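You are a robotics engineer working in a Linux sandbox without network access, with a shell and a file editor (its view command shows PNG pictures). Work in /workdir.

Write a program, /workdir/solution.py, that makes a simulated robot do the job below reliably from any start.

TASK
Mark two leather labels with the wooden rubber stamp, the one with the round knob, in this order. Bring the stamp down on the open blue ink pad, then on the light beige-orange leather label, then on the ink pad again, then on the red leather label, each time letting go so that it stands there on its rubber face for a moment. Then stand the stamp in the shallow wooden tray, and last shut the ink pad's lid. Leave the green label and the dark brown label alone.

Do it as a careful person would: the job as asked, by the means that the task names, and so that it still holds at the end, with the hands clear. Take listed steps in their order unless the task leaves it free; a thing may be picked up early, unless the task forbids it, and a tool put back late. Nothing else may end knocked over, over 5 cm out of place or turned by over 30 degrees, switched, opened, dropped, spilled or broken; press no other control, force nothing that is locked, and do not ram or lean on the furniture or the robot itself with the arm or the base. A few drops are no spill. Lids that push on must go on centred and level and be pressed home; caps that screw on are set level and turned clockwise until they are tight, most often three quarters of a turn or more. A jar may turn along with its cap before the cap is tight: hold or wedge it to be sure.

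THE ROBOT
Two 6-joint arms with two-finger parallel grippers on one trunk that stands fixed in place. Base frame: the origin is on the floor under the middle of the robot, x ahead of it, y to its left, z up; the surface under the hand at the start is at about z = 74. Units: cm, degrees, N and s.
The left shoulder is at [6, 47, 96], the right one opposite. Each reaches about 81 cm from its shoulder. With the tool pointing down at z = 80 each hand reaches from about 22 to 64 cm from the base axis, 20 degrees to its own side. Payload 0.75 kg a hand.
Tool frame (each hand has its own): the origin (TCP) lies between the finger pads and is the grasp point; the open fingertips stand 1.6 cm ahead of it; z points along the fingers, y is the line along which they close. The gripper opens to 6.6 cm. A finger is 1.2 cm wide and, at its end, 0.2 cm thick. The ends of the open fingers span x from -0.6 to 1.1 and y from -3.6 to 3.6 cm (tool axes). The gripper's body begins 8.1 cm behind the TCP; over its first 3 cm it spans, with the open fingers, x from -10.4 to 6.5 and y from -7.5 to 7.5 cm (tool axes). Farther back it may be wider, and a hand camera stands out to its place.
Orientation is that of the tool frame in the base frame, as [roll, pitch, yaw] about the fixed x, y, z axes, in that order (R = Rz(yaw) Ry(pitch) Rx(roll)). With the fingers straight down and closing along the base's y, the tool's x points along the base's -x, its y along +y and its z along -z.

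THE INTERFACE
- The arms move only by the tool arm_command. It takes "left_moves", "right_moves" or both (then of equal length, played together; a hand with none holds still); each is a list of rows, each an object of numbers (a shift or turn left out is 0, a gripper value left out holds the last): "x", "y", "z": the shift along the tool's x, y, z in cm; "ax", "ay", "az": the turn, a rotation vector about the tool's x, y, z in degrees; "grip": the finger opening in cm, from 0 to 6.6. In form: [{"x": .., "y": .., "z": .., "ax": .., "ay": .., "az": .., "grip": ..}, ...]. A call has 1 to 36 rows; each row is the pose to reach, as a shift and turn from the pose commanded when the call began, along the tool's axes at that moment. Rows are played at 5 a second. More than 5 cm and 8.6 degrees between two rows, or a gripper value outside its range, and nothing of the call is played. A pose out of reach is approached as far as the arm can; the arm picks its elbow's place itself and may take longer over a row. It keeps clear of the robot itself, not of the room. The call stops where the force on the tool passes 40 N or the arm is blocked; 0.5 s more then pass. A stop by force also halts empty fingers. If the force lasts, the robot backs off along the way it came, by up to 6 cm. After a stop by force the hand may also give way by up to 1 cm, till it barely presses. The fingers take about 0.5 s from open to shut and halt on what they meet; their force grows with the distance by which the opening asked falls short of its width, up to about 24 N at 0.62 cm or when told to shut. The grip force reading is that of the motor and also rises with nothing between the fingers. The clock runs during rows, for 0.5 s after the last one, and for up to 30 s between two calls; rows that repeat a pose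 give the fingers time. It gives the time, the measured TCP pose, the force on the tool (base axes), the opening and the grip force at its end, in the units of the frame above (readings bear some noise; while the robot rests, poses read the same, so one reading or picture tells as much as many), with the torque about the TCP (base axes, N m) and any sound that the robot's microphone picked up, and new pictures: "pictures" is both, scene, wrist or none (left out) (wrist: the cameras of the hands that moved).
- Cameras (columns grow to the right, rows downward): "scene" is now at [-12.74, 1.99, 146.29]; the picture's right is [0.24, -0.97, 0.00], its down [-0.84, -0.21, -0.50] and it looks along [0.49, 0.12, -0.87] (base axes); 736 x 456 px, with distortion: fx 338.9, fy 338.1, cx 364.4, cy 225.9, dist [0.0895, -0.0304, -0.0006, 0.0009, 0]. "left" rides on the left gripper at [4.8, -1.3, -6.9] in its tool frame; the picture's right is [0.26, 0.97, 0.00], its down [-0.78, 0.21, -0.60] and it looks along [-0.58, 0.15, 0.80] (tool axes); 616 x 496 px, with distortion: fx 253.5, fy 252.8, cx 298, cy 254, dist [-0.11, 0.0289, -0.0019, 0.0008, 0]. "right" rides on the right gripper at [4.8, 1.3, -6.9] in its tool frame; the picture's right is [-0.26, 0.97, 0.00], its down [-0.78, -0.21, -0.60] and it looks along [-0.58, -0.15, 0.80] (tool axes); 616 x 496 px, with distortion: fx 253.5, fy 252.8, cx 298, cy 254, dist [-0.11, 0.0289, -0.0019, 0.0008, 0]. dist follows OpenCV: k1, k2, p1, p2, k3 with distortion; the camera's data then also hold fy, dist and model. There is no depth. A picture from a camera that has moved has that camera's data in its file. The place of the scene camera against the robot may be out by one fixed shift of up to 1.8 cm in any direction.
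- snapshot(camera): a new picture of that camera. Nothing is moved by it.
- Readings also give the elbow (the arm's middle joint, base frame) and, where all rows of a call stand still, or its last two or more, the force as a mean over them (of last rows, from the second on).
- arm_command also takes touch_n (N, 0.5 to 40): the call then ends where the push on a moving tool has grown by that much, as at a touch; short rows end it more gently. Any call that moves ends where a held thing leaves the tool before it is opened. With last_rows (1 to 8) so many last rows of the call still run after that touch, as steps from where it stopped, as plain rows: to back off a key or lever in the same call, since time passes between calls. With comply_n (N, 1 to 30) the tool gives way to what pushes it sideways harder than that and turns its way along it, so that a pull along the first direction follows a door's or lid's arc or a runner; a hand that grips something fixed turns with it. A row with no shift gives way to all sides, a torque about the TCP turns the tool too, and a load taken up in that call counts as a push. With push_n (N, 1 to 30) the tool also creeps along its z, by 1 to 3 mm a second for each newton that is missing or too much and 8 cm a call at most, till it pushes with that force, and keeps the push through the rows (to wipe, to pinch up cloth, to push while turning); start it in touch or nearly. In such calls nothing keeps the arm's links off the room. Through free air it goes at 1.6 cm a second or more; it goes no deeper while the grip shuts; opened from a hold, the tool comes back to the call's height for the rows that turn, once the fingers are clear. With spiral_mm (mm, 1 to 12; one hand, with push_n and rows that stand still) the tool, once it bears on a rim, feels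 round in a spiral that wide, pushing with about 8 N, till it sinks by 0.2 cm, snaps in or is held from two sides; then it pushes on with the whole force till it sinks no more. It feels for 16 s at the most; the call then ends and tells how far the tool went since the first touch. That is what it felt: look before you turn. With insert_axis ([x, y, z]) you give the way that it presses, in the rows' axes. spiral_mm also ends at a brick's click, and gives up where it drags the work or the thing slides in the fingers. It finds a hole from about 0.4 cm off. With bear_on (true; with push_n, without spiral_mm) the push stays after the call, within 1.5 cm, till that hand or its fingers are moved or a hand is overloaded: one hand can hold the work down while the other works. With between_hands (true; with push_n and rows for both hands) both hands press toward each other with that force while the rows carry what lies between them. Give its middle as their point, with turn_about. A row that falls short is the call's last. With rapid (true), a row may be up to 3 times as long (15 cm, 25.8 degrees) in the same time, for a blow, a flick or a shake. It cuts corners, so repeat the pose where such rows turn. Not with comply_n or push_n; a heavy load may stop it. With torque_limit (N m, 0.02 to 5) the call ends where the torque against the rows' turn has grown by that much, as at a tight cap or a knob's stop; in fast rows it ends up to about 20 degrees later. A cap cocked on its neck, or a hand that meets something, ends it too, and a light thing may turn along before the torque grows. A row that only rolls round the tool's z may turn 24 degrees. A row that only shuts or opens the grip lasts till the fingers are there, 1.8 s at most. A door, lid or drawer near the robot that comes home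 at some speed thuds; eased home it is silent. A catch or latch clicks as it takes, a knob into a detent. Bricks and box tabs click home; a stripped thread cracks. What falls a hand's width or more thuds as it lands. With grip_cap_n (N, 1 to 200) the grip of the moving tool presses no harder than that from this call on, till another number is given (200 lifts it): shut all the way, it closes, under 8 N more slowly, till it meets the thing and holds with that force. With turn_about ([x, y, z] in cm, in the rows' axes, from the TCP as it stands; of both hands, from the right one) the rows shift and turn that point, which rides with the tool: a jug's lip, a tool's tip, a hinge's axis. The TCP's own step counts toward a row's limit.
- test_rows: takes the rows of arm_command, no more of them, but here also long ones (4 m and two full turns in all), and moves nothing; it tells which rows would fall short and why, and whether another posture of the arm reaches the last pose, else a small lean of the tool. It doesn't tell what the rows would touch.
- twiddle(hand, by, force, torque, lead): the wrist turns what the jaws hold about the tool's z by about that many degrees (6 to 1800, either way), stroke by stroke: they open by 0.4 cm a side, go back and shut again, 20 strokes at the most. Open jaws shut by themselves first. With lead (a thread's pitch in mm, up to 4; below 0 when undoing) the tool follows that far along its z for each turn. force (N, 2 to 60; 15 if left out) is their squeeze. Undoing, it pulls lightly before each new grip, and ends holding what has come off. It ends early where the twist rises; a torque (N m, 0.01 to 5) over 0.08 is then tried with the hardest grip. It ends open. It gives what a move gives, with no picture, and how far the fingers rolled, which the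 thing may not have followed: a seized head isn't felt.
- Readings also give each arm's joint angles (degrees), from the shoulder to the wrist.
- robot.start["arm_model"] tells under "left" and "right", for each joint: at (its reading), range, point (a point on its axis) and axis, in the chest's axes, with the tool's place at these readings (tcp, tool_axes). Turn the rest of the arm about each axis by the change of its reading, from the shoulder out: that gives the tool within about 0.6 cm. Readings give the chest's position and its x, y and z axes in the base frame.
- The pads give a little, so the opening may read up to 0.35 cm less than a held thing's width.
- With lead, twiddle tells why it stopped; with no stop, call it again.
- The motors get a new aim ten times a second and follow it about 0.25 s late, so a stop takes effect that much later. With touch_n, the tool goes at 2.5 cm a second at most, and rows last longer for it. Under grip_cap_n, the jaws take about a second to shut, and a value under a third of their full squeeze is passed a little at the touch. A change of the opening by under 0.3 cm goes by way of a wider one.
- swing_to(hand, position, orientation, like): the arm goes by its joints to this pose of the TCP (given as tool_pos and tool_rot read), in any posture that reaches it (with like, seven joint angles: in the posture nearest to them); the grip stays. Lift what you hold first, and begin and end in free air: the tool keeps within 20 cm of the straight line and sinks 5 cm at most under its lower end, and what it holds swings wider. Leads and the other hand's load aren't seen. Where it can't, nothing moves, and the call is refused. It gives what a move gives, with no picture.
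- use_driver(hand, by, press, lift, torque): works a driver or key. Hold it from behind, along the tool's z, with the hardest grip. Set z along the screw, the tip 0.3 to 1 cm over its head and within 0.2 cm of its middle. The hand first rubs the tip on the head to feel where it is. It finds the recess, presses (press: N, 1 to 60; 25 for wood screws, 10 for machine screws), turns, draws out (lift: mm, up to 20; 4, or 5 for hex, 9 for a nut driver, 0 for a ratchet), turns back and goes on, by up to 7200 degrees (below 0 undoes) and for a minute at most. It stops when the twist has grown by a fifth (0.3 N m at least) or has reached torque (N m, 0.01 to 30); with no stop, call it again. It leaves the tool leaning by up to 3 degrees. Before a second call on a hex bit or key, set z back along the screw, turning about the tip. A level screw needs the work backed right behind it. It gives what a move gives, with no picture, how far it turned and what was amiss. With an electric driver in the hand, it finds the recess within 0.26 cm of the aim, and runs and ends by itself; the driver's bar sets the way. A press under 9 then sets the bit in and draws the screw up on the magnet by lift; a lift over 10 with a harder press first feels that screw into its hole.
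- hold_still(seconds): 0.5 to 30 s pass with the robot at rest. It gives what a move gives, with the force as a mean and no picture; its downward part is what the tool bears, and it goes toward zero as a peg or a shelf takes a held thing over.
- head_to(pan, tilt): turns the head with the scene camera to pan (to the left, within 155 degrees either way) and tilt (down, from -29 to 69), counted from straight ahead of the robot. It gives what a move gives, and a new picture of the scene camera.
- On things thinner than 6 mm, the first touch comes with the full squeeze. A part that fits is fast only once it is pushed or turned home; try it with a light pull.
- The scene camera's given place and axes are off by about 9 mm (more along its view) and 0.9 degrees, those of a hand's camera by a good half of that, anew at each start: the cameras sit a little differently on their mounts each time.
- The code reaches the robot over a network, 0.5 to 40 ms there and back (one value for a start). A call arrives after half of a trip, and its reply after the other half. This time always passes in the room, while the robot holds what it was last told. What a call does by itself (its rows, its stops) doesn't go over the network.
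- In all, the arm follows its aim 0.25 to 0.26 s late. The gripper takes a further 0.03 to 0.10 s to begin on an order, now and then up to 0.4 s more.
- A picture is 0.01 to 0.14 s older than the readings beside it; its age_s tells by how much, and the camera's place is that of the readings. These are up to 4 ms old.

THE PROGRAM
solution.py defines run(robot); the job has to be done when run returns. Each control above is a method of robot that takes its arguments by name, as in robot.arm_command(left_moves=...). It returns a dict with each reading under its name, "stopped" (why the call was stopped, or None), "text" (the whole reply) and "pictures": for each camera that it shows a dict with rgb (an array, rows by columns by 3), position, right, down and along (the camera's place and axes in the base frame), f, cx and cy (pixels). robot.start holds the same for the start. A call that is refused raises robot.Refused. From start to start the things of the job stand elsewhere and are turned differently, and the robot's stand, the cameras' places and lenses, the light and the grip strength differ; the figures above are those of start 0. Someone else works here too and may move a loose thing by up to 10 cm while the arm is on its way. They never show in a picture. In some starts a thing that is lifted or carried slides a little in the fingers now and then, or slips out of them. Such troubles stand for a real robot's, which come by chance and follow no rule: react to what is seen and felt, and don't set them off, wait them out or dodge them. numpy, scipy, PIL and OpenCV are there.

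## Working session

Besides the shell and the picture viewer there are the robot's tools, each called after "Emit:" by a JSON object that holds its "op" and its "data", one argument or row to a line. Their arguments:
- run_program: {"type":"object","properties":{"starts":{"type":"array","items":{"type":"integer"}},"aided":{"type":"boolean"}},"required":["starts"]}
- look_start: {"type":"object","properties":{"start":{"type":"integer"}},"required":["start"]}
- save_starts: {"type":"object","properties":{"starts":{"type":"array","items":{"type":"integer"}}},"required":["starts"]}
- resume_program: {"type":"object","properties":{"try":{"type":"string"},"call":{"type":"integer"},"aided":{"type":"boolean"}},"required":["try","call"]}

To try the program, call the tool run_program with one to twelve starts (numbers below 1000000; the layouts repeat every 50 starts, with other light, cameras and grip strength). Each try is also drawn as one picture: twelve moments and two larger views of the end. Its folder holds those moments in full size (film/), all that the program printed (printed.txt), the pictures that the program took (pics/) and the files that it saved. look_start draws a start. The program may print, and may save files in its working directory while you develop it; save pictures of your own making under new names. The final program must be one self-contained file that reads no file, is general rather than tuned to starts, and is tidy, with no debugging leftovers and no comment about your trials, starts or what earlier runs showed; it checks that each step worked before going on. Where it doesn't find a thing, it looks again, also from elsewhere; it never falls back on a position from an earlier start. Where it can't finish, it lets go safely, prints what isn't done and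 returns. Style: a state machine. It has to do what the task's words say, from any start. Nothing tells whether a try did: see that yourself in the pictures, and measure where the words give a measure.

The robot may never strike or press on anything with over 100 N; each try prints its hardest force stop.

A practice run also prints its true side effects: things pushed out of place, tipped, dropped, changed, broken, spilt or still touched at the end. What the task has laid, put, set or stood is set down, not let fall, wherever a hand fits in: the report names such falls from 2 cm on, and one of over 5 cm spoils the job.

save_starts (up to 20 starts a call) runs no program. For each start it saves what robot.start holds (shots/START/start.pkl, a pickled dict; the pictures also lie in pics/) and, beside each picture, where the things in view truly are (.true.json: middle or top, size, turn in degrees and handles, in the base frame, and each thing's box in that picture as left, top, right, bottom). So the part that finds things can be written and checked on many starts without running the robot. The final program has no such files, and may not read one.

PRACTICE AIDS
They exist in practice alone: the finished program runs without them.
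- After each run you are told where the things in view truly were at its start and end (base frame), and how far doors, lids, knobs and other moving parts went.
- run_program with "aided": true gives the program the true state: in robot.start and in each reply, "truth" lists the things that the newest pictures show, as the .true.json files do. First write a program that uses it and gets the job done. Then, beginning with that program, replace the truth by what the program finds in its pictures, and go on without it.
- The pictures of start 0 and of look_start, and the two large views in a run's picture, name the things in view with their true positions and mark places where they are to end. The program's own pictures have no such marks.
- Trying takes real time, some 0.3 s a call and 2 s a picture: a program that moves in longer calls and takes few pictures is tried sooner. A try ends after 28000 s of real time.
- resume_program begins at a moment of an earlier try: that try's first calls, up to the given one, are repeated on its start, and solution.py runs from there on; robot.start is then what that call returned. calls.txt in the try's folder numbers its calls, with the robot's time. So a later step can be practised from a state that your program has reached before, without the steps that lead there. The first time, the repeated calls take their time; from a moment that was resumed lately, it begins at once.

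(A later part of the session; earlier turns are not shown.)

```bash
cd /workdir && cat dev/wrap.py && cat build.sh && cat src/70_plan.py
```

```text
# ---- development logging (not part of the final program) ----
import pickle, traceback, copy as _cp, time as _time
np.set_printoptions(precision=2, suppress=True, linewidth=220)
_LOG = []; _LOOKS = []; _T = open('trace.txt', 'w')
def _p(*a): print(*a, file=_T, flush=True)
_call = Link.call
def _call2(self, control, **kw):
    r = _call(self, control, **kw); _LOG.append((control, kw, r))
    for l in r['text'].split('\n'):
        if 'heard' in l or 'reach' in l: _p('     !!', len(_LOG), l[:300])
    if r.get('stopped'): _p('     !! stopped', len(_LOG), r['stopped'])
    return r
Link.call = _call2
_look = World.look
def _look2(self, camera, wanted=()):
    before = _cp.deepcopy(dict(filter=(self.filter.state, self.filter.covariance), known=self.known, lid_angle=self.lid_angle, stamp=self.stamp))
    self._notes = []
    seen = _look(self, camera, wanted); r = _LOG[-1][2]; v = self.views[camera]
    rd = {k: x for k, x in self.link.readings.items() if k not in ('pictures', 'truth')}
    _LOOKS.append(dict(call=len(_LOG), camera=camera, wanted=set(wanted), before=before, holder=self.holder and self.holder.side, picture=r['pictures'][camera], readings=rd, truth=r.get('truth'), seen=seen, pose=v.pose, error=self.filter.value(camera), poses={n: self.pose(n) for n in self.known}))
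    line = f"  look {len(_LOOKS)-1} c{len(_LOG)} {camera} {' '.join(self._notes)} err {self.filter.value(camera)[-6:].round(1)}"
    if 'stamp' in seen and camera != 'scene':
        h = inv(self.arms[camera].pose) @ self.pose('stamp'); line += f" knob {apply(h, KNOB)} lean {lean(self.pose('stamp')[:3,2]):.1f} z {self.pose('stamp')[2,3]:.2f}"
    st = [t for t in r.get('truth') or [] if t['name'] == 'rubber stamp']
    if st and 'stamp' in self.known: line += f" | true {st[0]['centre']} tilt {st[0]['tilt']} d {apply(self.pose('stamp'), KNOB) - st[0]['handles'][0]}"
    _p(line)
    I = np.clip(v.image[..., ::-1] * 220, 0, 255).astype(np.uint8).copy()
    for n in self.known:
        for q in v.outline(self.shape(n), self.pose(n), 200)[1]:
            if np.abs(q).max() < 5000: cv2.circle(I, tuple(np.round(q).astype(int)), 0, (0, 255, 0) if n in seen else (255, 0, 255), -1)
    cv2.imwrite(f'look{len(_LOOKS)-1:02d}.jpg', I if camera == 'scene' else I[::-1, ::-1])
    return seen
World.look = _look2
def _note(fn, tag):
    def g(self, camera, name, *a, **k):
        m = fn(self, camera, name, *a, **k)
        if m.visible > .25 or tag: self._notes.append(f"{tag}{name[:2]}{m.visible*9.9:.0f}/{m.support*100:.0f}")
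        return m
    return g
World._track = _note(World._track, ''); World._seek = _note(World._seek, 'S:')
def _state(name):
    fn = getattr(Job, name)
    def g(self):
        _p(f"{name.upper()} step {self.step} c{len(_LOG)} t{self.link.readings['time_s']} {self.arm.side} q {self.arm.joints.round(0)} w {self.arm.opening}")
        try: return fn(self)
        except Setback as e: _p('  SETBACK', e); raise
    setattr(Job, name, g)
for _s in State:
    if _s is not State.DONE: _state(_s.name.lower())
_follow = Arm.follow
def _follow2(self, path, in_touch=False):
    _follow(self, path, in_touch); d = difference(self.pose, self.forward(path[-1]))
    _p(f"    move c{len(_LOG)} {self.side} n{len(path)} to {origin(self.pose).round(1)} miss {d[:3]} {norm(d[3:]):.1f} dq {(self.joints - path[-1]).round(1)} F {self.link.readings[self.side + '_force']}")
Arm.follow = _follow2
_on = Job._stamp_on
def _on2(self, name, **a):
    r = _on(self, name, **a)
    if 'stamp' in self.world.known:
        s = inv(self.world.pose(name)) @ self.world.pose('stamp'); line = f"  on {name} {r} {origin(s)} yaw {wrap(bearing(s[:,0]),180):.0f} lean {lean(s[:3,2]):.1f}"
        st = [t for t in _LOOKS[-1]['truth'] or [] if t['name'] == 'rubber stamp']
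        if st:
            c = [t for l in _LOOKS[::-1] for t in l['truth'] if t['name'] in ('leather label', 'ink pad', 'label tray') and 'centre' in t and norm(np.subtract(t['centre'], st[0]['centre'])[:2]) < 4.5]
            if c: line += f" | TRUE {np.subtract(st[0]['centre'], c[0]['centre'])[:2]} foot {st[0]['foot_top_z'][0]} yaw {wrap(st[0]['yaw'] - c[0]['yaw'], 180)} tilt {st[0]['tilt']}"
        _p(line)
    return r
Job._stamp_on = _on2
def run(robot):
    t0 = _time.time()
    try: Job(robot).run()
    except Exception: traceback.print_exc(); _p(traceback.format_exc())
    finally:
        print('looks', len(_LOOKS), 'calls', len(_LOG), 'real', round(_time.time() - t0))
        for l in _LOOKS: l['picture'] = dict(l['picture'], rgb=cv2.imencode('.png', l['picture']['rgb'])[1])
        pickle.dump(dict(looks=_LOOKS, calls=[(c, k, {a: b for a, b in r.items() if a != 'pictures'}) for c, k, r in _LOG]), open('log.pkl', 'wb'))
#!/bin/bash
cd /workdir; cat src/*.py > solution.py; [ "$1" = final ] || cat dev/wrap.py >> solution.py
python -m py_compile solution.py && wc -l solution.py
# ---------------------------------------------------------------------------
# Planning
# ---------------------------------------------------------------------------

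# seat: where the stamp's foot belongs; play: how far from there it may go; room: the area that the
# foot must keep to; skew: the angle from which it looks askew; near: how close counts as on it.
Station = namedtuple("Station", "seat play room skew near")
ON_LABEL = Station([0, 0, 0.33], (0, 0), (9.0, 9.0), 7, 0.9)
STATIONS = {
    "pad": Station([0, -0.1, 1.3], (1.0, 0), (4.6, 3.6), 20, 2.0),
    "tray": Station([0, 0, 0.45], (2.6, 1.8), (6.0, 3.5), 70, 3.8),
    "beige label": ON_LABEL,
    "red label": ON_LABEL,
}
# grasp: the tool's pose in the stamp's axes; seat: the pose that the stamp is to be given.
Plan = namedtuple("Plan", "cost grasp seat", defaults=(None, None))
Stroke = namedtuple("Stroke", "cost tools")
AJAR = 5.0
HOVER = 3.0
TILTS = (0, 10, 20, 30, 38, 45, 52, 58)
BLOCK_GRASPS = np.array([make_pose(rot_z(end) @ [-2.0, 0, 0.5], tool_rotation(end, tilt)) @ make_pose([-0.9, 0, -1.5])
                         for end in (0, 180) for tilt in (38, 43, 48)])
HAND_OVER_COST = 3.0
DIRECTIONS = tool_rotation(*grid(range(0, 360, 6), range(0, 181, 6)).T)[:, :, 2].T.astype(np.float32)


def extents(things, sense=1):
    """How far each convex part of (shape, pose) pairs extends in every direction."""
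    return np.array([(sense * apply(pose, part).astype(np.float32) @ DIRECTIONS).max(axis=0)
                     for shape, pose in things for part in shape.parts])


def gap(things, obstacles):
    """The least distance between things and obstacles, which are given by their extents."""
    return -float((extents(things, -1)[:, None] + obstacles).min(axis=2).max())


def crowding(clearance):
    return np.inf if clearance < 0.5 else 3 * ramp(clearance, 2.0, 0.5) ** 2


def backed_off(tool):
    return shifted(tool, 1.5 * UP - 5.0 * tool[..., :3, 2])


def jostling(grasp, other):
    """The cost of two hands' nearness while both hold the stamp."""
    if grasp[:3, 2] @ other[:3, 2] > 0.2:
        return np.inf
    return crowding(gap([(hand_shape(AJAR), grasp)], extents([(hand_shape(AJAR), other)])) - 0.3)


def cheapest(costs, surcharge):
    """The index with the least cost plus surcharge, which is slow to work out, and that sum."""
    best, least = None, np.inf
    for flat in np.argsort(costs, axis=None):
        index = np.unravel_index(flat, costs.shape)
        if costs[index] >= least - 0.1:
            break
        total = costs[index] + surcharge(*index)
        if total < least:
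            best, least = index, total
    return best, least


class Planner:
    """Chooses one arm's postures and routes among the things as they now stand."""

    def __init__(self, world, arm):
        self.world, self.arm = world, arm
        self.other = next(other for other in world.arms.values() if other is not arm)
        self.fixtures = extents([(ROBOT_BASE, np.eye(4))] + [
            (world.shape(name), world.pose(name)) for name in ("pad", "tray") if name in world.known])
        self._crowdings = {}

    def _crowding(self, tool, stamp):
        """The cost of a hand's nearness to things as it takes or leaves the stamp."""
        key = (tool.round(2) + 0.0).tobytes()
        if key not in self._crowdings:
            hand = hand_shape(AJAR)
            floor = min(apply(tool, part)[:, 2].min() for part in hand.parts[2:]) - TABLE_Z - 1.0
            self._crowdings[key] = crowding(min(floor, gap([(hand, tool), (hand, backed_off(tool))], self.fixtures)))
        if np.isinf(self._crowdings[key]):
            return np.inf
        return self._crowdings[key] + min(crowding(gap([(SHAPES["stamp"], shifted(stamp, HOVER * UP))],
                                                       self.fixtures)), 10)

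    def seats(self, name):
        """Poses for the stamp in a station's axes, and what speaks against each."""
        station = STATIONS[name]
        options = grid(around(station.play[0], 1.3), around(station.play[1], 1.0), range(0, 360, 5))
        spans = np.abs(rot_z(options[:, 2])[:, :2, :2]) @ [3.1, 1.6]
        options = options[np.all(np.abs(options[:, :2]) + spans <= station.room, axis=1)]
        askew = np.abs(wrap(options[:, 2], 180)) / station.skew
        costs = np.minimum(askew, askew ** 2) + (norm(options[:, :2], axis=1) / 1.4) ** 2
        return make_pose(options * [1, 1, 0] + station.seat, rot_z(options[:, 2])), costs

    def grasps(self):
        """Poses for the tool in the stamp's axes, and what speaks against each."""
        stamp = self.world.pose("stamp")
        if lean(stamp[:3, 2]) < 30:
            headings, tilts = grid(range(0, 360, 5), TILTS).T
            return make_pose(KNOB, tool_rotation(headings, tilts)), ((tilts - 8) / 35) ** 2
        headings, tilts = grid(bearing(stamp[2, :3]) + np.array([0, 180]), around(60, 5)).T
        grasps = make_pose(KNOB, tool_rotation(headings, tilts)) @ make_pose([0, 0, -0.4])
        return grasps, np.where(lean(-(stamp @ grasps)[:, :3, 2]) < 60, (tilts / 60) ** 2, np.inf)

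    def pickups(self):
        """The grasps that are possible where the stamp now is, and their costs."""
        stamp = self.world.pose("stamp")
        grasps, costs = self.grasps()
        costs = costs + strain(self.arm.solve(stamp @ grasps))
        costs += [self._crowding(stamp @ grasp, stamp) if np.isfinite(cost) else 0
                  for grasp, cost in zip(grasps, costs)]
        return grasps[np.isfinite(costs)], costs[np.isfinite(costs)]

    def delivery(self, name, grasps, grasp_costs=0.0, slack=0.0):
        """The best of some grasps and the best seat for setting the stamp on a station."""
        seats, seat_costs = self.seats(name)
        stamps = self.world.pose(name) @ seats
        tools = stamps[:, None] @ grasps
        costs = seat_costs[:, None] + grasp_costs + strain(self.arm.solve(tools), slack)
        best, cost = cheapest(costs, lambda seat, grasp: self._crowding(tools[seat, grasp], stamps[seat]))
        return Plan(cost, grasps[best[1]], seats[best[0]]) if best else Plan(np.inf)

    def takeovers(self, name):
        """What it costs the other hand to set the stamp on a station, for each grasp on the block."""
        planner = Planner(self.world, self.other)
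        return np.array([planner.delivery(name, grasp[None]).cost for grasp in BLOCK_GRASPS])

    def transfer(self, name):
        """The best way of taking the stamp to a station; a plan without a seat needs the other hand."""
        grasps, costs = self.pickups()
        if not len(grasps):
            return Plan(np.inf)
        direct = self.delivery(name, grasps, costs)
        if direct.cost < 2 * HAND_OVER_COST:
            return direct
        best, cost = cheapest(costs[:, None] + self.takeovers(name) + HAND_OVER_COST,
                              lambda own, other: jostling(grasps[own], BLOCK_GRASPS[other]))
        return Plan(cost, grasps[best[0]]) if cost < direct.cost else direct

    def meeting(self, name):
        """Where to hold out the stamp, and the other hand's grasp for taking it on to a station."""
        hold = inv(self.world.stamp)
        grasp_costs = self.takeovers(name) + [jostling(hold, grasp) for grasp in BLOCK_GRASPS]
        x, y, height, slant, turn = grid(range(28, 53, 4), range(-20, 21, 4), [HOVER, 6, 10, 14], [0, 15, 30],
                                         range(0, 360, 10)).T
        stamps = make_pose(np.c_[x, y, TABLE_Z + height], rot_y(-slant) @ rot_z(turn))
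        costs = strain(self.arm.solve(stamps @ hold)) + 0.4 * height + slant / 15
        for _, pose in self.world.things("stamp"):
            costs += 2 * ramp(np.hypot(x - pose[0, 3], y - pose[1, 3]), 12, 4)
        stamps, costs = stamps[np.isfinite(costs)], costs[np.isfinite(costs)]
        tools = stamps[:, None] @ BLOCK_GRASPS

        def surcharge(place, grasp):
            return sum(self._crowding(tool, stamps[place]) for tool in (stamps[place] @ hold, tools[place, grasp]))

        best, cost = cheapest(costs[:, None] + grasp_costs + strain(self.other.solve(tools)), surcharge)
        return Plan(cost, BLOCK_GRASPS[best[1]], stamps[best[0]]) if best else Plan(np.inf)

    def bare_patch(self):
        """A pose for the held stamp on the nearest bare part of the table."""
        x, y, turn = grid(range(24, 53, 3), range(-39, 40, 3), range(0, 360, 15)).T
        stamps = make_pose(np.c_[x, y, np.full(len(x), TABLE_Z)], rot_z(turn))
        tools = stamps @ inv(self.world.stamp)
        patch = grid(around(4, 1), around(4, 1), [0])

        def surcharge(index):
            bare = self.world.views["scene"].colour_at("white", apply(stamps[index], patch)).mean()
            return 100 * (1 - bare) + self._crowding(tools[index], stamps[index])

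        best, _ = cheapest(strain(self.arm.solve(tools), slack=7) + 0.05 * distance(tools, self.arm.pose), surcharge)
        if best is None:
            raise Setback("there is no room to put the stamp down")
        return stamps[best]

    def load(self, tool):
        """The hand and what it holds, with the tool at a pose."""
        held = [(SHAPES["stamp"], tool @ self.world.stamp)] if self.world.holder is self.arm else []
        return [(self.arm.shape, tool), *held]

    def lookout(self, name, tool):
        """A tool pose near the given one from which neither hand nor stamp hides a thing."""
        view = copy(self.world.views[self.arm.side])
        shifts = grid(around(9, 3), around(9, 3), [HOVER + 1, HOVER + 4, HOVER + 8])
        tools = shifted(tool, shifts)
        costs = (0.15 * norm(shifts, axis=1) + 0.08 * distance(tools, self.arm.pose)
                 + 0.3 * strain(self.arm.solve(tools), slack=7))
        shape, pose = self.world.shape(name), self.world.pose(name)

        def surcharge(index):
            view.pose = tools[index] @ view.mount
            load = self.load(tools[index])
            points = apply(pose, view.outline(shape, pose, 60)[0])
            hidden = 1 - view.in_sight(points, load + self.world.things(name, "stamp")).mean()
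            return 8 * ramp(hidden, 0 if STATIONS[name] is ON_LABEL else 0.35, 1) + crowding(gap(load, self.fixtures) - 0.7)

        best, _ = cheapest(costs, surcharge)
        return tools[best] if best else shifted(tool, HOVER * UP)

    def route(self, goal):
        """Postures that lead to the goal's, on the lowest way that is clear."""
        arm, world = self.arm, self.world
        others = [(self.other.shape, self.other.pose)]
        if world.holder is not arm and "stamp" in world.known:
            others.append((SHAPES["stamp"], world.pose("stamp")))
        obstacles = np.vstack([self.fixtures, extents([(CLUTTER, np.eye(4)), *others])])
        ends = np.array([arm.joints, goal])
        tools = arm.forward(ends)
        end_gaps = np.array([gap(self.load(tool), obstacles) for tool in tools])
        routes = []
        for level in origin(tools)[:, 2].max() + np.array([-np.inf, 0, 2.5, 5, 7.5, 10, 13, 17]):
            raised = [arm.solve_near(shifted(tool, (level - origin(tool)[2]) * UP), joints)
                      for tool, joints in zip(tools, ends) if level > origin(tool)[2] + 0.5]
            stops = [ends[0], *raised, goal]
            path = [joints for leg in zip(stops, stops[1:]) for joints in arm.between(*leg, 2.2)]
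            spare = min(gap(self.load(tool), obstacles) - min(2.0, *(end_gaps - 0.4 + 0.1 * distance(tools, tool)))
                        for tool in arm.forward(np.array(path)))
            if spare >= 0:
                return path
            routes.append((spare, path))
        spare, path = max(routes, key=lambda route: route[0])
        if spare < -1.0:
            raise Setback(f"the {arm.side} arm has no clear way")
        return path

    def lid_stroke(self):
        """Tool poses, in the pad's axes, that push the lid over along its arc with shut fingers."""
        world = self.world
        angles = np.arange(world.lid_angle + 22, 25 if world.lid_angle > 50 else -6, -5.5)
        spokes = rot_x(-angles) @ -LEFTWARD
        slopes = rot_x(-np.minimum(angles, 90))
        arc = HINGE + LID_LENGTH * spokes + slopes @ [0, 2.1, 1.0]
        places, headings, tilts = grid([0, -3.5, 3.5], range(0, 360, 10), TILTS[:6]).T
        tips = make_pose(arc + places[:, None, None] * AHEAD, tool_rotation(headings, tilts)[:, None])
        strokes = world.pose("pad") @ tips @ make_pose([-0.3, 0, -1.5])
        costs = strain(self.arm.solve(strokes)).max(axis=1) + (tilts / 25) ** 2 + np.abs(places)
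        hand, rest = hand_shape(0.0), extents([(ROBOT_BASE, np.eye(4)), *world.things("pad")])

        def surcharge(index):
            stroke = strokes[index]
            return (crowding(gap([(hand, stroke[0]), (hand, shifted(stroke[0], HOVER * UP))], self.fixtures))
                    + crowding(gap([(hand, tool) for tool in stroke[::4]], rest)))

        best, cost = cheapest(costs, surcharge)
        return Stroke(cost, best and inv(world.pose("pad")) @ strokes[best])
```

```bash
cd /workdir && cat src/60_world.py src/50_arm.py
```

```text
# ---------------------------------------------------------------------------
# Where things are
# ---------------------------------------------------------------------------

CAMERAS = ("scene", *SIDES)
LANDMARKS = tuple(name for name in SHAPES if name != "stamp")
BYSTANDERS = ("green label", "brown label")


def slopes(function, values):
    return (np.array([function(values + step) for step in 1e-3 * np.eye(len(values))]) - function(values)).T / 1e-3


class Filter:
    """A Kalman filter over named blocks of numbers."""

    GATE = 30.0

    def __init__(self, sizes):
        ends = np.cumsum(list(sizes.values()))
        self.index = {name: np.arange(end - size, end) for (name, size), end in zip(sizes.items(), ends)}
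        self.state, self.covariance = np.zeros(ends[-1]), np.eye(ends[-1])

    def value(self, name):
        return self.state[self.index[name]]

    def spread(self, name, function):
        """How uncertain a function of the named values is."""
        index = self.index[name]
        gains = slopes(function, self.state[index])
        return np.sqrt(np.diag(gains @ self.covariance[np.ix_(index, index)] @ gains.T))

    def reset(self, name, value, spread):
        index = self.index[name]
        self.state[index] = value
        self.covariance[index] = self.covariance[:, index] = 0
        self.loosen(name, spread)

    def loosen(self, name, spread):
        self.covariance[self.index[name], self.index[name]] += np.square(spread)

    def update(self, names, miss, noise):
        """Take in a measurement, given as its miss for the named values, unless it is too surprising."""
        index = np.concatenate([self.index[name] for name in names])
        state = self.state
        for _ in range(3):
            slope = -slopes(miss, state[index])
            surprise = miss(state[index]) + slope @ (state - self.state)[index]
            expected = slope @ self.covariance[np.ix_(index, index)] @ slope.T + noise
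            gain = self.covariance[:, index] @ slope.T @ inv(expected)
            state = self.state + gain @ surprise
        if surprise @ inv(expected) @ surprise > self.GATE:
            return False
        self.state, self.covariance = state, self.covariance - gain @ expected @ gain.T
        return True


class World:
    """The things' poses and the cameras' errors, kept up to date from pictures.

    A camera's errors are the shift and turn of its mount and, on a hand, the offsets of the arm's joints.
    """

    SCENE_ERRORS = np.array([1.3, 1.3, 1.3, 1.0, 1.0, 1.0])
    HAND_ERRORS = np.array([0.45, 0.45, 0.45, 0.5, 0.5, 0.5, 0.9, 0.7, 0.9, 2.8, 2.0, 2.2])
    STAMP_LYING = make_pose([0, 3.9, 1.57], rot_x(90)), make_pose([-3.8, 0, 3.4], rot_y(107))

    def __init__(self, link, arms):
        self.link, self.arms = link, arms
        self.filter = Filter({"scene": 6, **dict.fromkeys(SIDES, 12), **dict.fromkeys(LANDMARKS, 3)})
        for camera in CAMERAS:
            self.filter.reset(camera, 0, self.HAND_ERRORS if camera in SIDES else self.SCENE_ERRORS)
        self.known = set()
        self.lid_angle = LID_OPEN
        self.holder = None
        self.stamp = None  # its pose: in the holder's tool axes if there is a holder, else in base axes
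        self.views, self.placings = {}, {}

    def shape(self, name):
        return pad_shape(self.lid_angle) if name == "pad" else SHAPES[name]

    def pose(self, name):
        if name == "stamp":
            return self.holder.pose @ self.stamp if self.holder else self.stamp
        return self._on_table(self.filter.value(name))

    def things(self, *but):
        return [(self.shape(name), self.pose(name)) for name in SHAPES if name in self.known and name not in but]

    def hand_stamp_to(self, holder):
        pose = self.pose("stamp")
        self.holder, self.stamp = holder, inv(holder.pose) @ pose if holder else pose

    def look(self, camera, wanted=()):
        """Take a picture, follow the known things in it, seek lost and wanted ones, and name those seen."""
        self._take_picture(camera)
        seen = set()
        for name in LANDMARKS:  # the plain sightings go first, as they steady the camera
            if name in self.known and is_plain(match := self._track(camera, name, self.shape(name))):
                self._accept(camera, name, match)
                seen.add(name)
        rest = (self.known - {"stamp"}).union(wanted) - seen
        return seen | {name for name in SHAPES if name in rest and self._spot(camera, name, name in wanted)}

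    def measure_lid(self, camera):
        """Find the lid's angle in a new picture, and tell whether that worked."""
        self.look(camera)
        merits = {angle: merit(self._track(camera, "pad", pad_shape(angle)))
                  for angle in (0, 7, 15, *range(25, LID_OPEN + 1, 10))}
        best = max(merits, key=lambda angle: merits[angle] + 0.04 * (angle == self.lid_angle))
        if merits[best] > 0.75:
            self.lid_angle = best
        return merits[best] > 0.75

    @staticmethod
    def _on_table(place):
        return make_pose([place[0], place[1], TABLE_Z], rot_z(place[2]))

    def _ground(self, point):
        """The place under a point on which the stamp would rest."""
        for name, half_size in (("pad", [5.5, 3.6]), ("tray", [7.0, 4.5])):
            if name in self.known and np.all(np.abs(apply(inv(self.pose(name)), point)[:2]) < half_size):
                return np.r_[point[:2], TABLE_Z + STATIONS[name].seat[2]]
        return np.r_[point[:2], TABLE_Z + 0.15]

    def _take_picture(self, camera):
        """Keep a new view, and how its true pose depends on the camera's errors."""
        view = View(self.link.call("snapshot", camera=camera)["pictures"][camera])
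        arm, given = self.arms.get(camera), view.pose
        if arm:
            joints = arm.joints - arm.offsets
            view.mount = inv(arm.forward(joints)) @ given
            self.placings[camera] = lambda errors: arm.forward(joints + errors[6:]) @ nudged(view.mount, errors[:6])
        else:
            self.placings[camera] = lambda errors: nudged(given, errors)
        view.pose = self.placings[camera](self.filter.value(camera))
        before, self.views[camera] = self.views.get(camera), view
        if arm and before:
            travel = min(3 + distance(view.pose, before.pose) + 0.3 * angle_between(view.pose, before.pose), 40)
            self.filter.loosen(camera, travel * np.repeat([0, 0, 0.003, 0.008], 3))
        elif arm:
            self._sight_fingertips(camera)

    def _sight_fingertips(self, camera):
        """The open fingers show how far a hand's camera sits from its given place."""
        view = self.views[camera]
        shifts = grid(around(1.0, 0.1), around(1.0, 0.1), [0]) @ view.pose[:3, :3].T
        _, start = sweep(view, FINGERTIPS, view.pose @ inv(view.mount), shifts)
        match = fit(view, FINGERTIPS, start, np.repeat([0.8, 0.2], 3))
        if match.visible > 0.6 and match.support > 0.7:
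            def miss(errors):
                return origin(match.pose - view.pose @ inv(nudged(view.mount, errors[:6])))

            self.filter.update([camera], miss, match.covariance[:3, :3])

    def _unsteadiness(self, camera):
        """How uncertain the shift and turn of a camera's newest view are."""
        placing, pose = self.placings[camera], self.views[camera].pose
        return self.filter.spread(camera, lambda errors: difference(placing(errors), pose))

    def _freedom(self, camera, height, tilt, turn):
        """How far a fit may give, where the thing itself is that unsure."""
        return np.hypot(1.5 * self._unsteadiness(camera), [2.0, 2.0, height, tilt, tilt, turn])

    def _spot(self, camera, name, wanted):
        """Tell whether a thing is seen; one that is wanted, or plainly gone from its place, is sought."""
        if name in self.known:
            match = self._track(camera, name, self.shape(name))
            if match.visible > 0.3 and match.support > 0.65 and self._accept(camera, name, match):
                return True
            wanted = wanted or (match.visible > 0.7 and name not in BYSTANDERS)
        return wanted and is_plain(match := self._seek(camera, name)) and self._accept(camera, name, match)

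    def _track(self, camera, name, shape):
        """Match a thing close to where it is believed to be."""
        view, pose, others = self.views[camera], self.pose(name), self.things(name)
        points = view.outline(shape, pose, 60)[0]
        if not len(points) or view.in_sight(apply(pose, points), others).mean() < 0.3:
            return Match(pose, None, 0.0, 0.0)
        firm, loose = self._freedom(camera, 0.3, 0.7, 8.0), self._freedom(camera, 1.0, 6.0, 8.0)
        across = around(min(1.0 + 0.025 * norm(firm[3:5]) * distance(pose, view.pose), 9.0), 0.7 * shape.grain)
        shifts = grid(across, across, [0]) @ view.pose[:3, :3].T

        def attempts(start, freedom):
            swept = sweep(view, shape, start, shifts)[1]
            return [fit(view, shape, first, freedom, others, slack)
                    for first, slack in ((start, 0.6), (start, 2.0), (swept, 1.4))]

        if name != "stamp":
            return max(attempts(pose, firm), key=merit)
        if self.holder or lean(pose[:3, 2]) > 30:
            return max(attempts(pose, loose), key=merit)
        upright = max(attempts(make_pose(self._ground(origin(pose)), rot_z(bearing(pose[:, 0]))), firm), key=merit)
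        if upright.support > 0.8 or camera == "scene":
            return upright
        return max(upright, *attempts(pose, loose), key=merit)

    def _seek(self, camera, name):
        """Match a thing anywhere it may have got to."""
        view, shape, others = self.views[camera], self.shape(name), self.things(name)
        firm, loose = self._freedom(camera, 0.3, 0.7, 15), self._freedom(camera, 1.0, 8.0, 15)
        tiles, stance = TILES, np.eye(4)
        if name in self.known:
            tiles = TILES[norm((TILES - origin(self.pose(name)))[:, :2], axis=1) < 16]
            stance = make_pose(rotation=rot_z(bearing(self.pose(name)[:, 0])))
        if name != "stamp":
            return seek(view, shape, tiles, turned(stance, 360 if name == "pad" else 180), firm, others)
        if self.holder:
            tool = self.holder.pose
            shifts = grid(around(2.0, 0.3), [0], around(2.0, 0.3)) @ tool[:3, :3].T
            swings = tool @ make_pose(rotation=rot_y(around(60, 10))) @ self.stamp
            swept = sorted((sweep(view, shape, pose, shifts) for pose in swings), key=lambda pair: -pair[0])
            return max((fit(view, shape, pose, loose, others) for _, pose in swept[:4]), key=merit)
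        tiles = [self._ground(tile) for tile in tiles]
        upright = seek(view, shape, tiles, turned(stance, 180), firm, others)
        if merit(upright) > 0.9:
            return upright
        lying = max((seek(view, shape, tiles, turned(lying, 360), firm if camera == "scene" else loose, others)
                     for lying in self.STAMP_LYING), key=merit)
        return lying if merit(lying) > merit(upright) + 0.1 else upright

    def _accept(self, camera, name, match):
        """Take in a sighting, and tell whether it was believed; only a plain one may be a surprise."""
        view, placing = self.views[camera], self.placings[camera]
        if name == "stamp":
            self.stamp = inv(self.holder.pose) @ match.pose if self.holder else match.pose
        else:
            def miss(values):
                return difference(match.pose, view.pose @ inv(placing(values[3:])) @ self._on_table(values[:3]))

            sighting = (name, camera), miss, match.covariance
            if not is_plain(match):
                if norm(self._unsteadiness(camera)[3:]) > 2.5 or not self.filter.update(*sighting):
                    return False
            elif name not in self.known or not self.filter.update(*sighting):
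                self.filter.reset(name, [*origin(match.pose)[:2], bearing(match.pose[:, 0])], [5, 5, 20])
                self.filter.update(*sighting)
            view.pose = placing(self.filter.value(camera))
            for arm in self.arms.values():
                arm.offsets = self.filter.value(arm.side)[6:]
        self.known.add(name)
        return True


# ---------------------------------------------------------------------------
# The arms
# ---------------------------------------------------------------------------

class Link:
    """The robot's controls and its newest readings."""

    def __init__(self, robot):
        self.robot, self.readings = robot, robot.start

    def call(self, control, **arguments):
        try:
            reply = getattr(self.robot, control)(**arguments)
        except self.robot.Refused as refusal:
            raise Setback(f"{control} was refused: {refusal}") from refusal
        self.readings = {**self.readings, **reply}
        return reply


def overreach(joints):
    """By how much postures lie beyond the range in which the arm works well."""
    _, rise, bend, roll, pitch, spin = np.moveaxis(joints, -1, 0)
    return np.max([rise - 72, 22 - bend, bend - 155, np.abs(roll) - 78, np.abs(roll) - 2.5 * np.abs(pitch),
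                   12 - np.abs(pitch), np.abs(pitch - 10) - 105, np.abs(spin) - 160], axis=0)


def strain(joints, slack=0.0):
    """A cost that grows as postures get awkward, and is infinite for those out of range."""
    _, _, bend, roll, pitch, spin = np.moveaxis(joints, -1, 0)
    cost = (2 * ramp(bend, 55, 15) ** 2 + 1.5 * ramp(np.abs(pitch), 35, 5) ** 2
            + (roll / 60) ** 2 + (spin / 110) ** 2)
    excess = overreach(joints)
    return np.where(excess > slack, np.inf, cost + np.maximum(excess, 0))


class Arm:
    """One arm. Its joint angles are the true ones, as far as the cameras have shown their offsets."""

    FRICTION = np.array([0.18, 1.05, 0.48, 0.08, 0.3, 0.15])
    SAG = np.array([0.0, 0.4, 0.0, 0.0, 0.2, 0.0])
    LIMITS = np.array([[-170, -60, 8, -80, -98, -168], [170, 95, 170, 80, 120, 168]])
    ROWS_A_CALL = 22

    def __init__(self, link, side):
        self.link, self.side = link, side
        self.outward = 1 if side == "left" else -1
        model = link.readings["arm_model"][side]
        points = np.add(model["point"], link.readings["chest position"])
        self.shoulder = points[1]
        self.lengths = [norm(points[3] - points[1]), norm(points[5] - points[3]),
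                        norm(np.subtract(model["tcp"], model["point"][5]))]
        sense = np.sign(model["axis"][0][2])
        self.senses = np.array([sense, 1, 1, sense, 1, sense])
        self.zeros = (lean(points[3] - points[1]) - model["at"][1]) * np.array([0, 1, -1, 0, 0, 0])
        self.lag_rising, self.lag_falling = self.SAG - self.FRICTION, self.SAG + self.FRICTION
        self.offsets = np.zeros(6)
        self.commanded = self.reading

    @property
    def reading(self):
        rotation = Rotation.from_euler("xyz", self.link.readings[self.side + "_tool_rot"], degrees=True)
        return make_pose(self.link.readings[self.side + "_tool_pos"], rotation.as_matrix())

    @property
    def joints(self):
        """The joint angles, made finer by the reading of the tool's position."""
        joints = np.delete(self.link.readings[self.side + "_joint angles"], 2) * self.senses + self.zeros
        gains = self._jacobian(joints)[:3]
        miss = origin(self.reading) - origin(self.forward(joints))
        return joints + gains.T @ np.linalg.solve(gains @ gains.T + 0.01 * np.eye(3), miss) + self.offsets

    @property
    def pose(self):
        return self.forward(self.joints)

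    @property
    def opening(self):
        return self.link.readings[self.side + "_gripper_width"]

    @property
    def shape(self):
        return hand_shape(round(self.opening, 1))

    def forward(self, joints):
        swivel, rise, bend, roll, pitch, spin = np.moveaxis(joints, -1, 0)
        upper = rot_z(swivel) @ rot_y(rise)
        fore = upper @ rot_y(bend)
        tool = fore @ rot_z(roll) @ rot_y(pitch) @ rot_z(spin)
        reach = sum(link[..., 2] * length for link, length in zip((upper, fore, tool), self.lengths))
        return make_pose(self.shoulder + reach, tool)

    def _jacobian(self, joints):
        return difference(self.forward(joints + 0.01 * np.eye(6)), self.forward(joints)).T / 0.01

    def solve(self, poses):
        """Joint angles for tool poses; where one is too far, those of the stretched arm."""
        upper, fore, hand = self.lengths
        wrist = origin(poses) - hand * poses[..., :3, 2] - self.shoulder
        span = np.clip(norm(wrist, axis=-1), 5, upper + fore - 0.01)
        bend = np.degrees(np.arccos((span ** 2 - upper ** 2 - fore ** 2) / (2 * upper * fore)))
        rise = lean(wrist) - np.degrees(np.arccos((span ** 2 + upper ** 2 - fore ** 2) / (2 * upper * span)))
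        rest = rot_y(-rise - bend) @ rot_z(-bearing(wrist)) @ poses[..., :3, :3]
        roll = wrap(bearing(rest[..., 2]), 180)
        rest = rot_z(-roll) @ rest
        pitch = bearing(rest[..., [2, 0], 2])
        spin = bearing((rot_y(-pitch) @ rest)[..., 0])
        return np.stack([bearing(wrist), rise, bend, roll, pitch, spin], axis=-1)

    def solve_near(self, pose, joints):
        """Joint angles for a pose, found from nearby ones; at a joint's limit, the tool's turn gives way."""
        weights = np.repeat([0.05, 1.0], 3) ** -2.0
        damping = np.array([100, 100, 100, 12, 100, 100]) ** -2.0
        first = joints
        for _ in range(12):
            excess = joints - np.clip(joints, *self.LIMITS)
            jacobian = self._jacobian(joints)
            pull = jacobian.T @ (weights * difference(pose, self.forward(joints))) - damping * (joints - first)
            step = np.linalg.solve(jacobian.T * weights @ jacobian + np.diag(damping + 3 * (excess != 0)),
                                   pull - 3 * excess)
            joints = joints + step / max(1, np.abs(step).max() / 15)
            joints[2] = max(joints[2], self.LIMITS[0, 2])
        return joints

    def between(self, first, last, stride):
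        """Postures on the straight way between two, for rows of at most stride."""
        travel = distance(self.forward(first), self.forward(last)) / stride
        rows = int(np.ceil(max(1, travel, np.abs(last - first).max() / (2 + 2 * stride))))
        return list(np.linspace(first, last, rows + 1)[1:])

    def _play(self, poses, **grip):
        steps = []
        for before, pose in zip([self.commanded, *poses], poses):
            change = difference(pose, before)
            count = int(max(norm(change[:3]) / 4.6, norm(change[3:]) / 7.5)) + 1
            steps += [nudged(before, change * (k + 1) / count) for k in range(count)]
        for first in range(0, len(steps), self.ROWS_A_CALL):
            batch = np.array(steps[first:first + self.ROWS_A_CALL])
            rows = [dict(zip(("x", "y", "z", "ax", "ay", "az"), row), **grip)
                    for row in difference(inv(self.commanded) @ batch, np.eye(4)).tolist()]
            reply = self.link.call("arm_command", **{self.side + "_moves": rows})
            self.commanded = self.reading
            if reply["stopped"]:
                raise Setback(f"the {self.side} arm was stopped: {reply['stopped']}")
            if "out of reach" in reply["text"]:
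                raise FellShort(f"the {self.side} arm fell short")
            self.commanded = batch[-1]

    def _aim(self, joints, ways):
        """The pose to command so that joints which move these ways come to rest at the angles."""
        lag = (self.lag_rising * (1 + ways) + self.lag_falling * (1 - ways)) / 2
        return self.forward(joints - self.offsets - lag)

    def follow(self, path, in_touch=False):
        """Go through postures, leading the joints by their lag, which is learnt in free air."""
        ways = np.clip(np.diff([self.joints, *path], axis=0) / 0.05, -1, 1)
        self._play(self._aim(np.array(path), ways))
        if not in_touch:
            miss = np.clip(self.joints - path[-1], -0.6, 0.6) * (np.abs(ways[-1]) == 1)
            self.lag_rising = self.lag_rising + miss * (0.5 + 0.25 * ways[-1])
            self.lag_falling = self.lag_falling + miss * (0.5 - 0.25 * ways[-1])

    def glide(self, pose, stride=1.0, in_touch=False):
        """Go a short way."""
        joints = self.joints
        self.follow(self.between(joints, self.solve_near(pose, joints), stride), in_touch)

    def trace(self, poses):
        """Go through poses that lie close together, pushing something along."""
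        path = [self.joints]
        for pose in poses:
            path.append(self.solve_near(pose, path[-1]))
        self.follow(path[1:], in_touch=True)

    def settle(self, pose):
        """Go a short way, and make up for what is missing."""
        for _ in range(3):
            self.glide(pose)
            if distance(self.pose, pose) < 0.2:
                break

    def relax(self):
        """Stop pushing, and stay put."""
        self._play([self._aim(self.joints, 0)])

    def grip(self, opening):
        self.relax()
        self._play([self.commanded] * 3, grip=opening)

    def lower(self, pose, most=1.6):
        """Go down to a pose and on, till something bears the hand."""
        self.glide(shifted(pose, 0.25 * UP), stride=0.4, in_touch=True)
        for depth in np.arange(0.1, most, 0.3):
            before = origin(self.pose)[2]
            aim = shifted(pose, -depth * UP)
            self.glide(aim, in_touch=True)
            height = origin(self.pose)[2]
            if before - height < 0.12 and height - origin(aim)[2] > 0.25:
                self.relax()
                return
        raise Setback("nothing bore the stamp where it should have")
```

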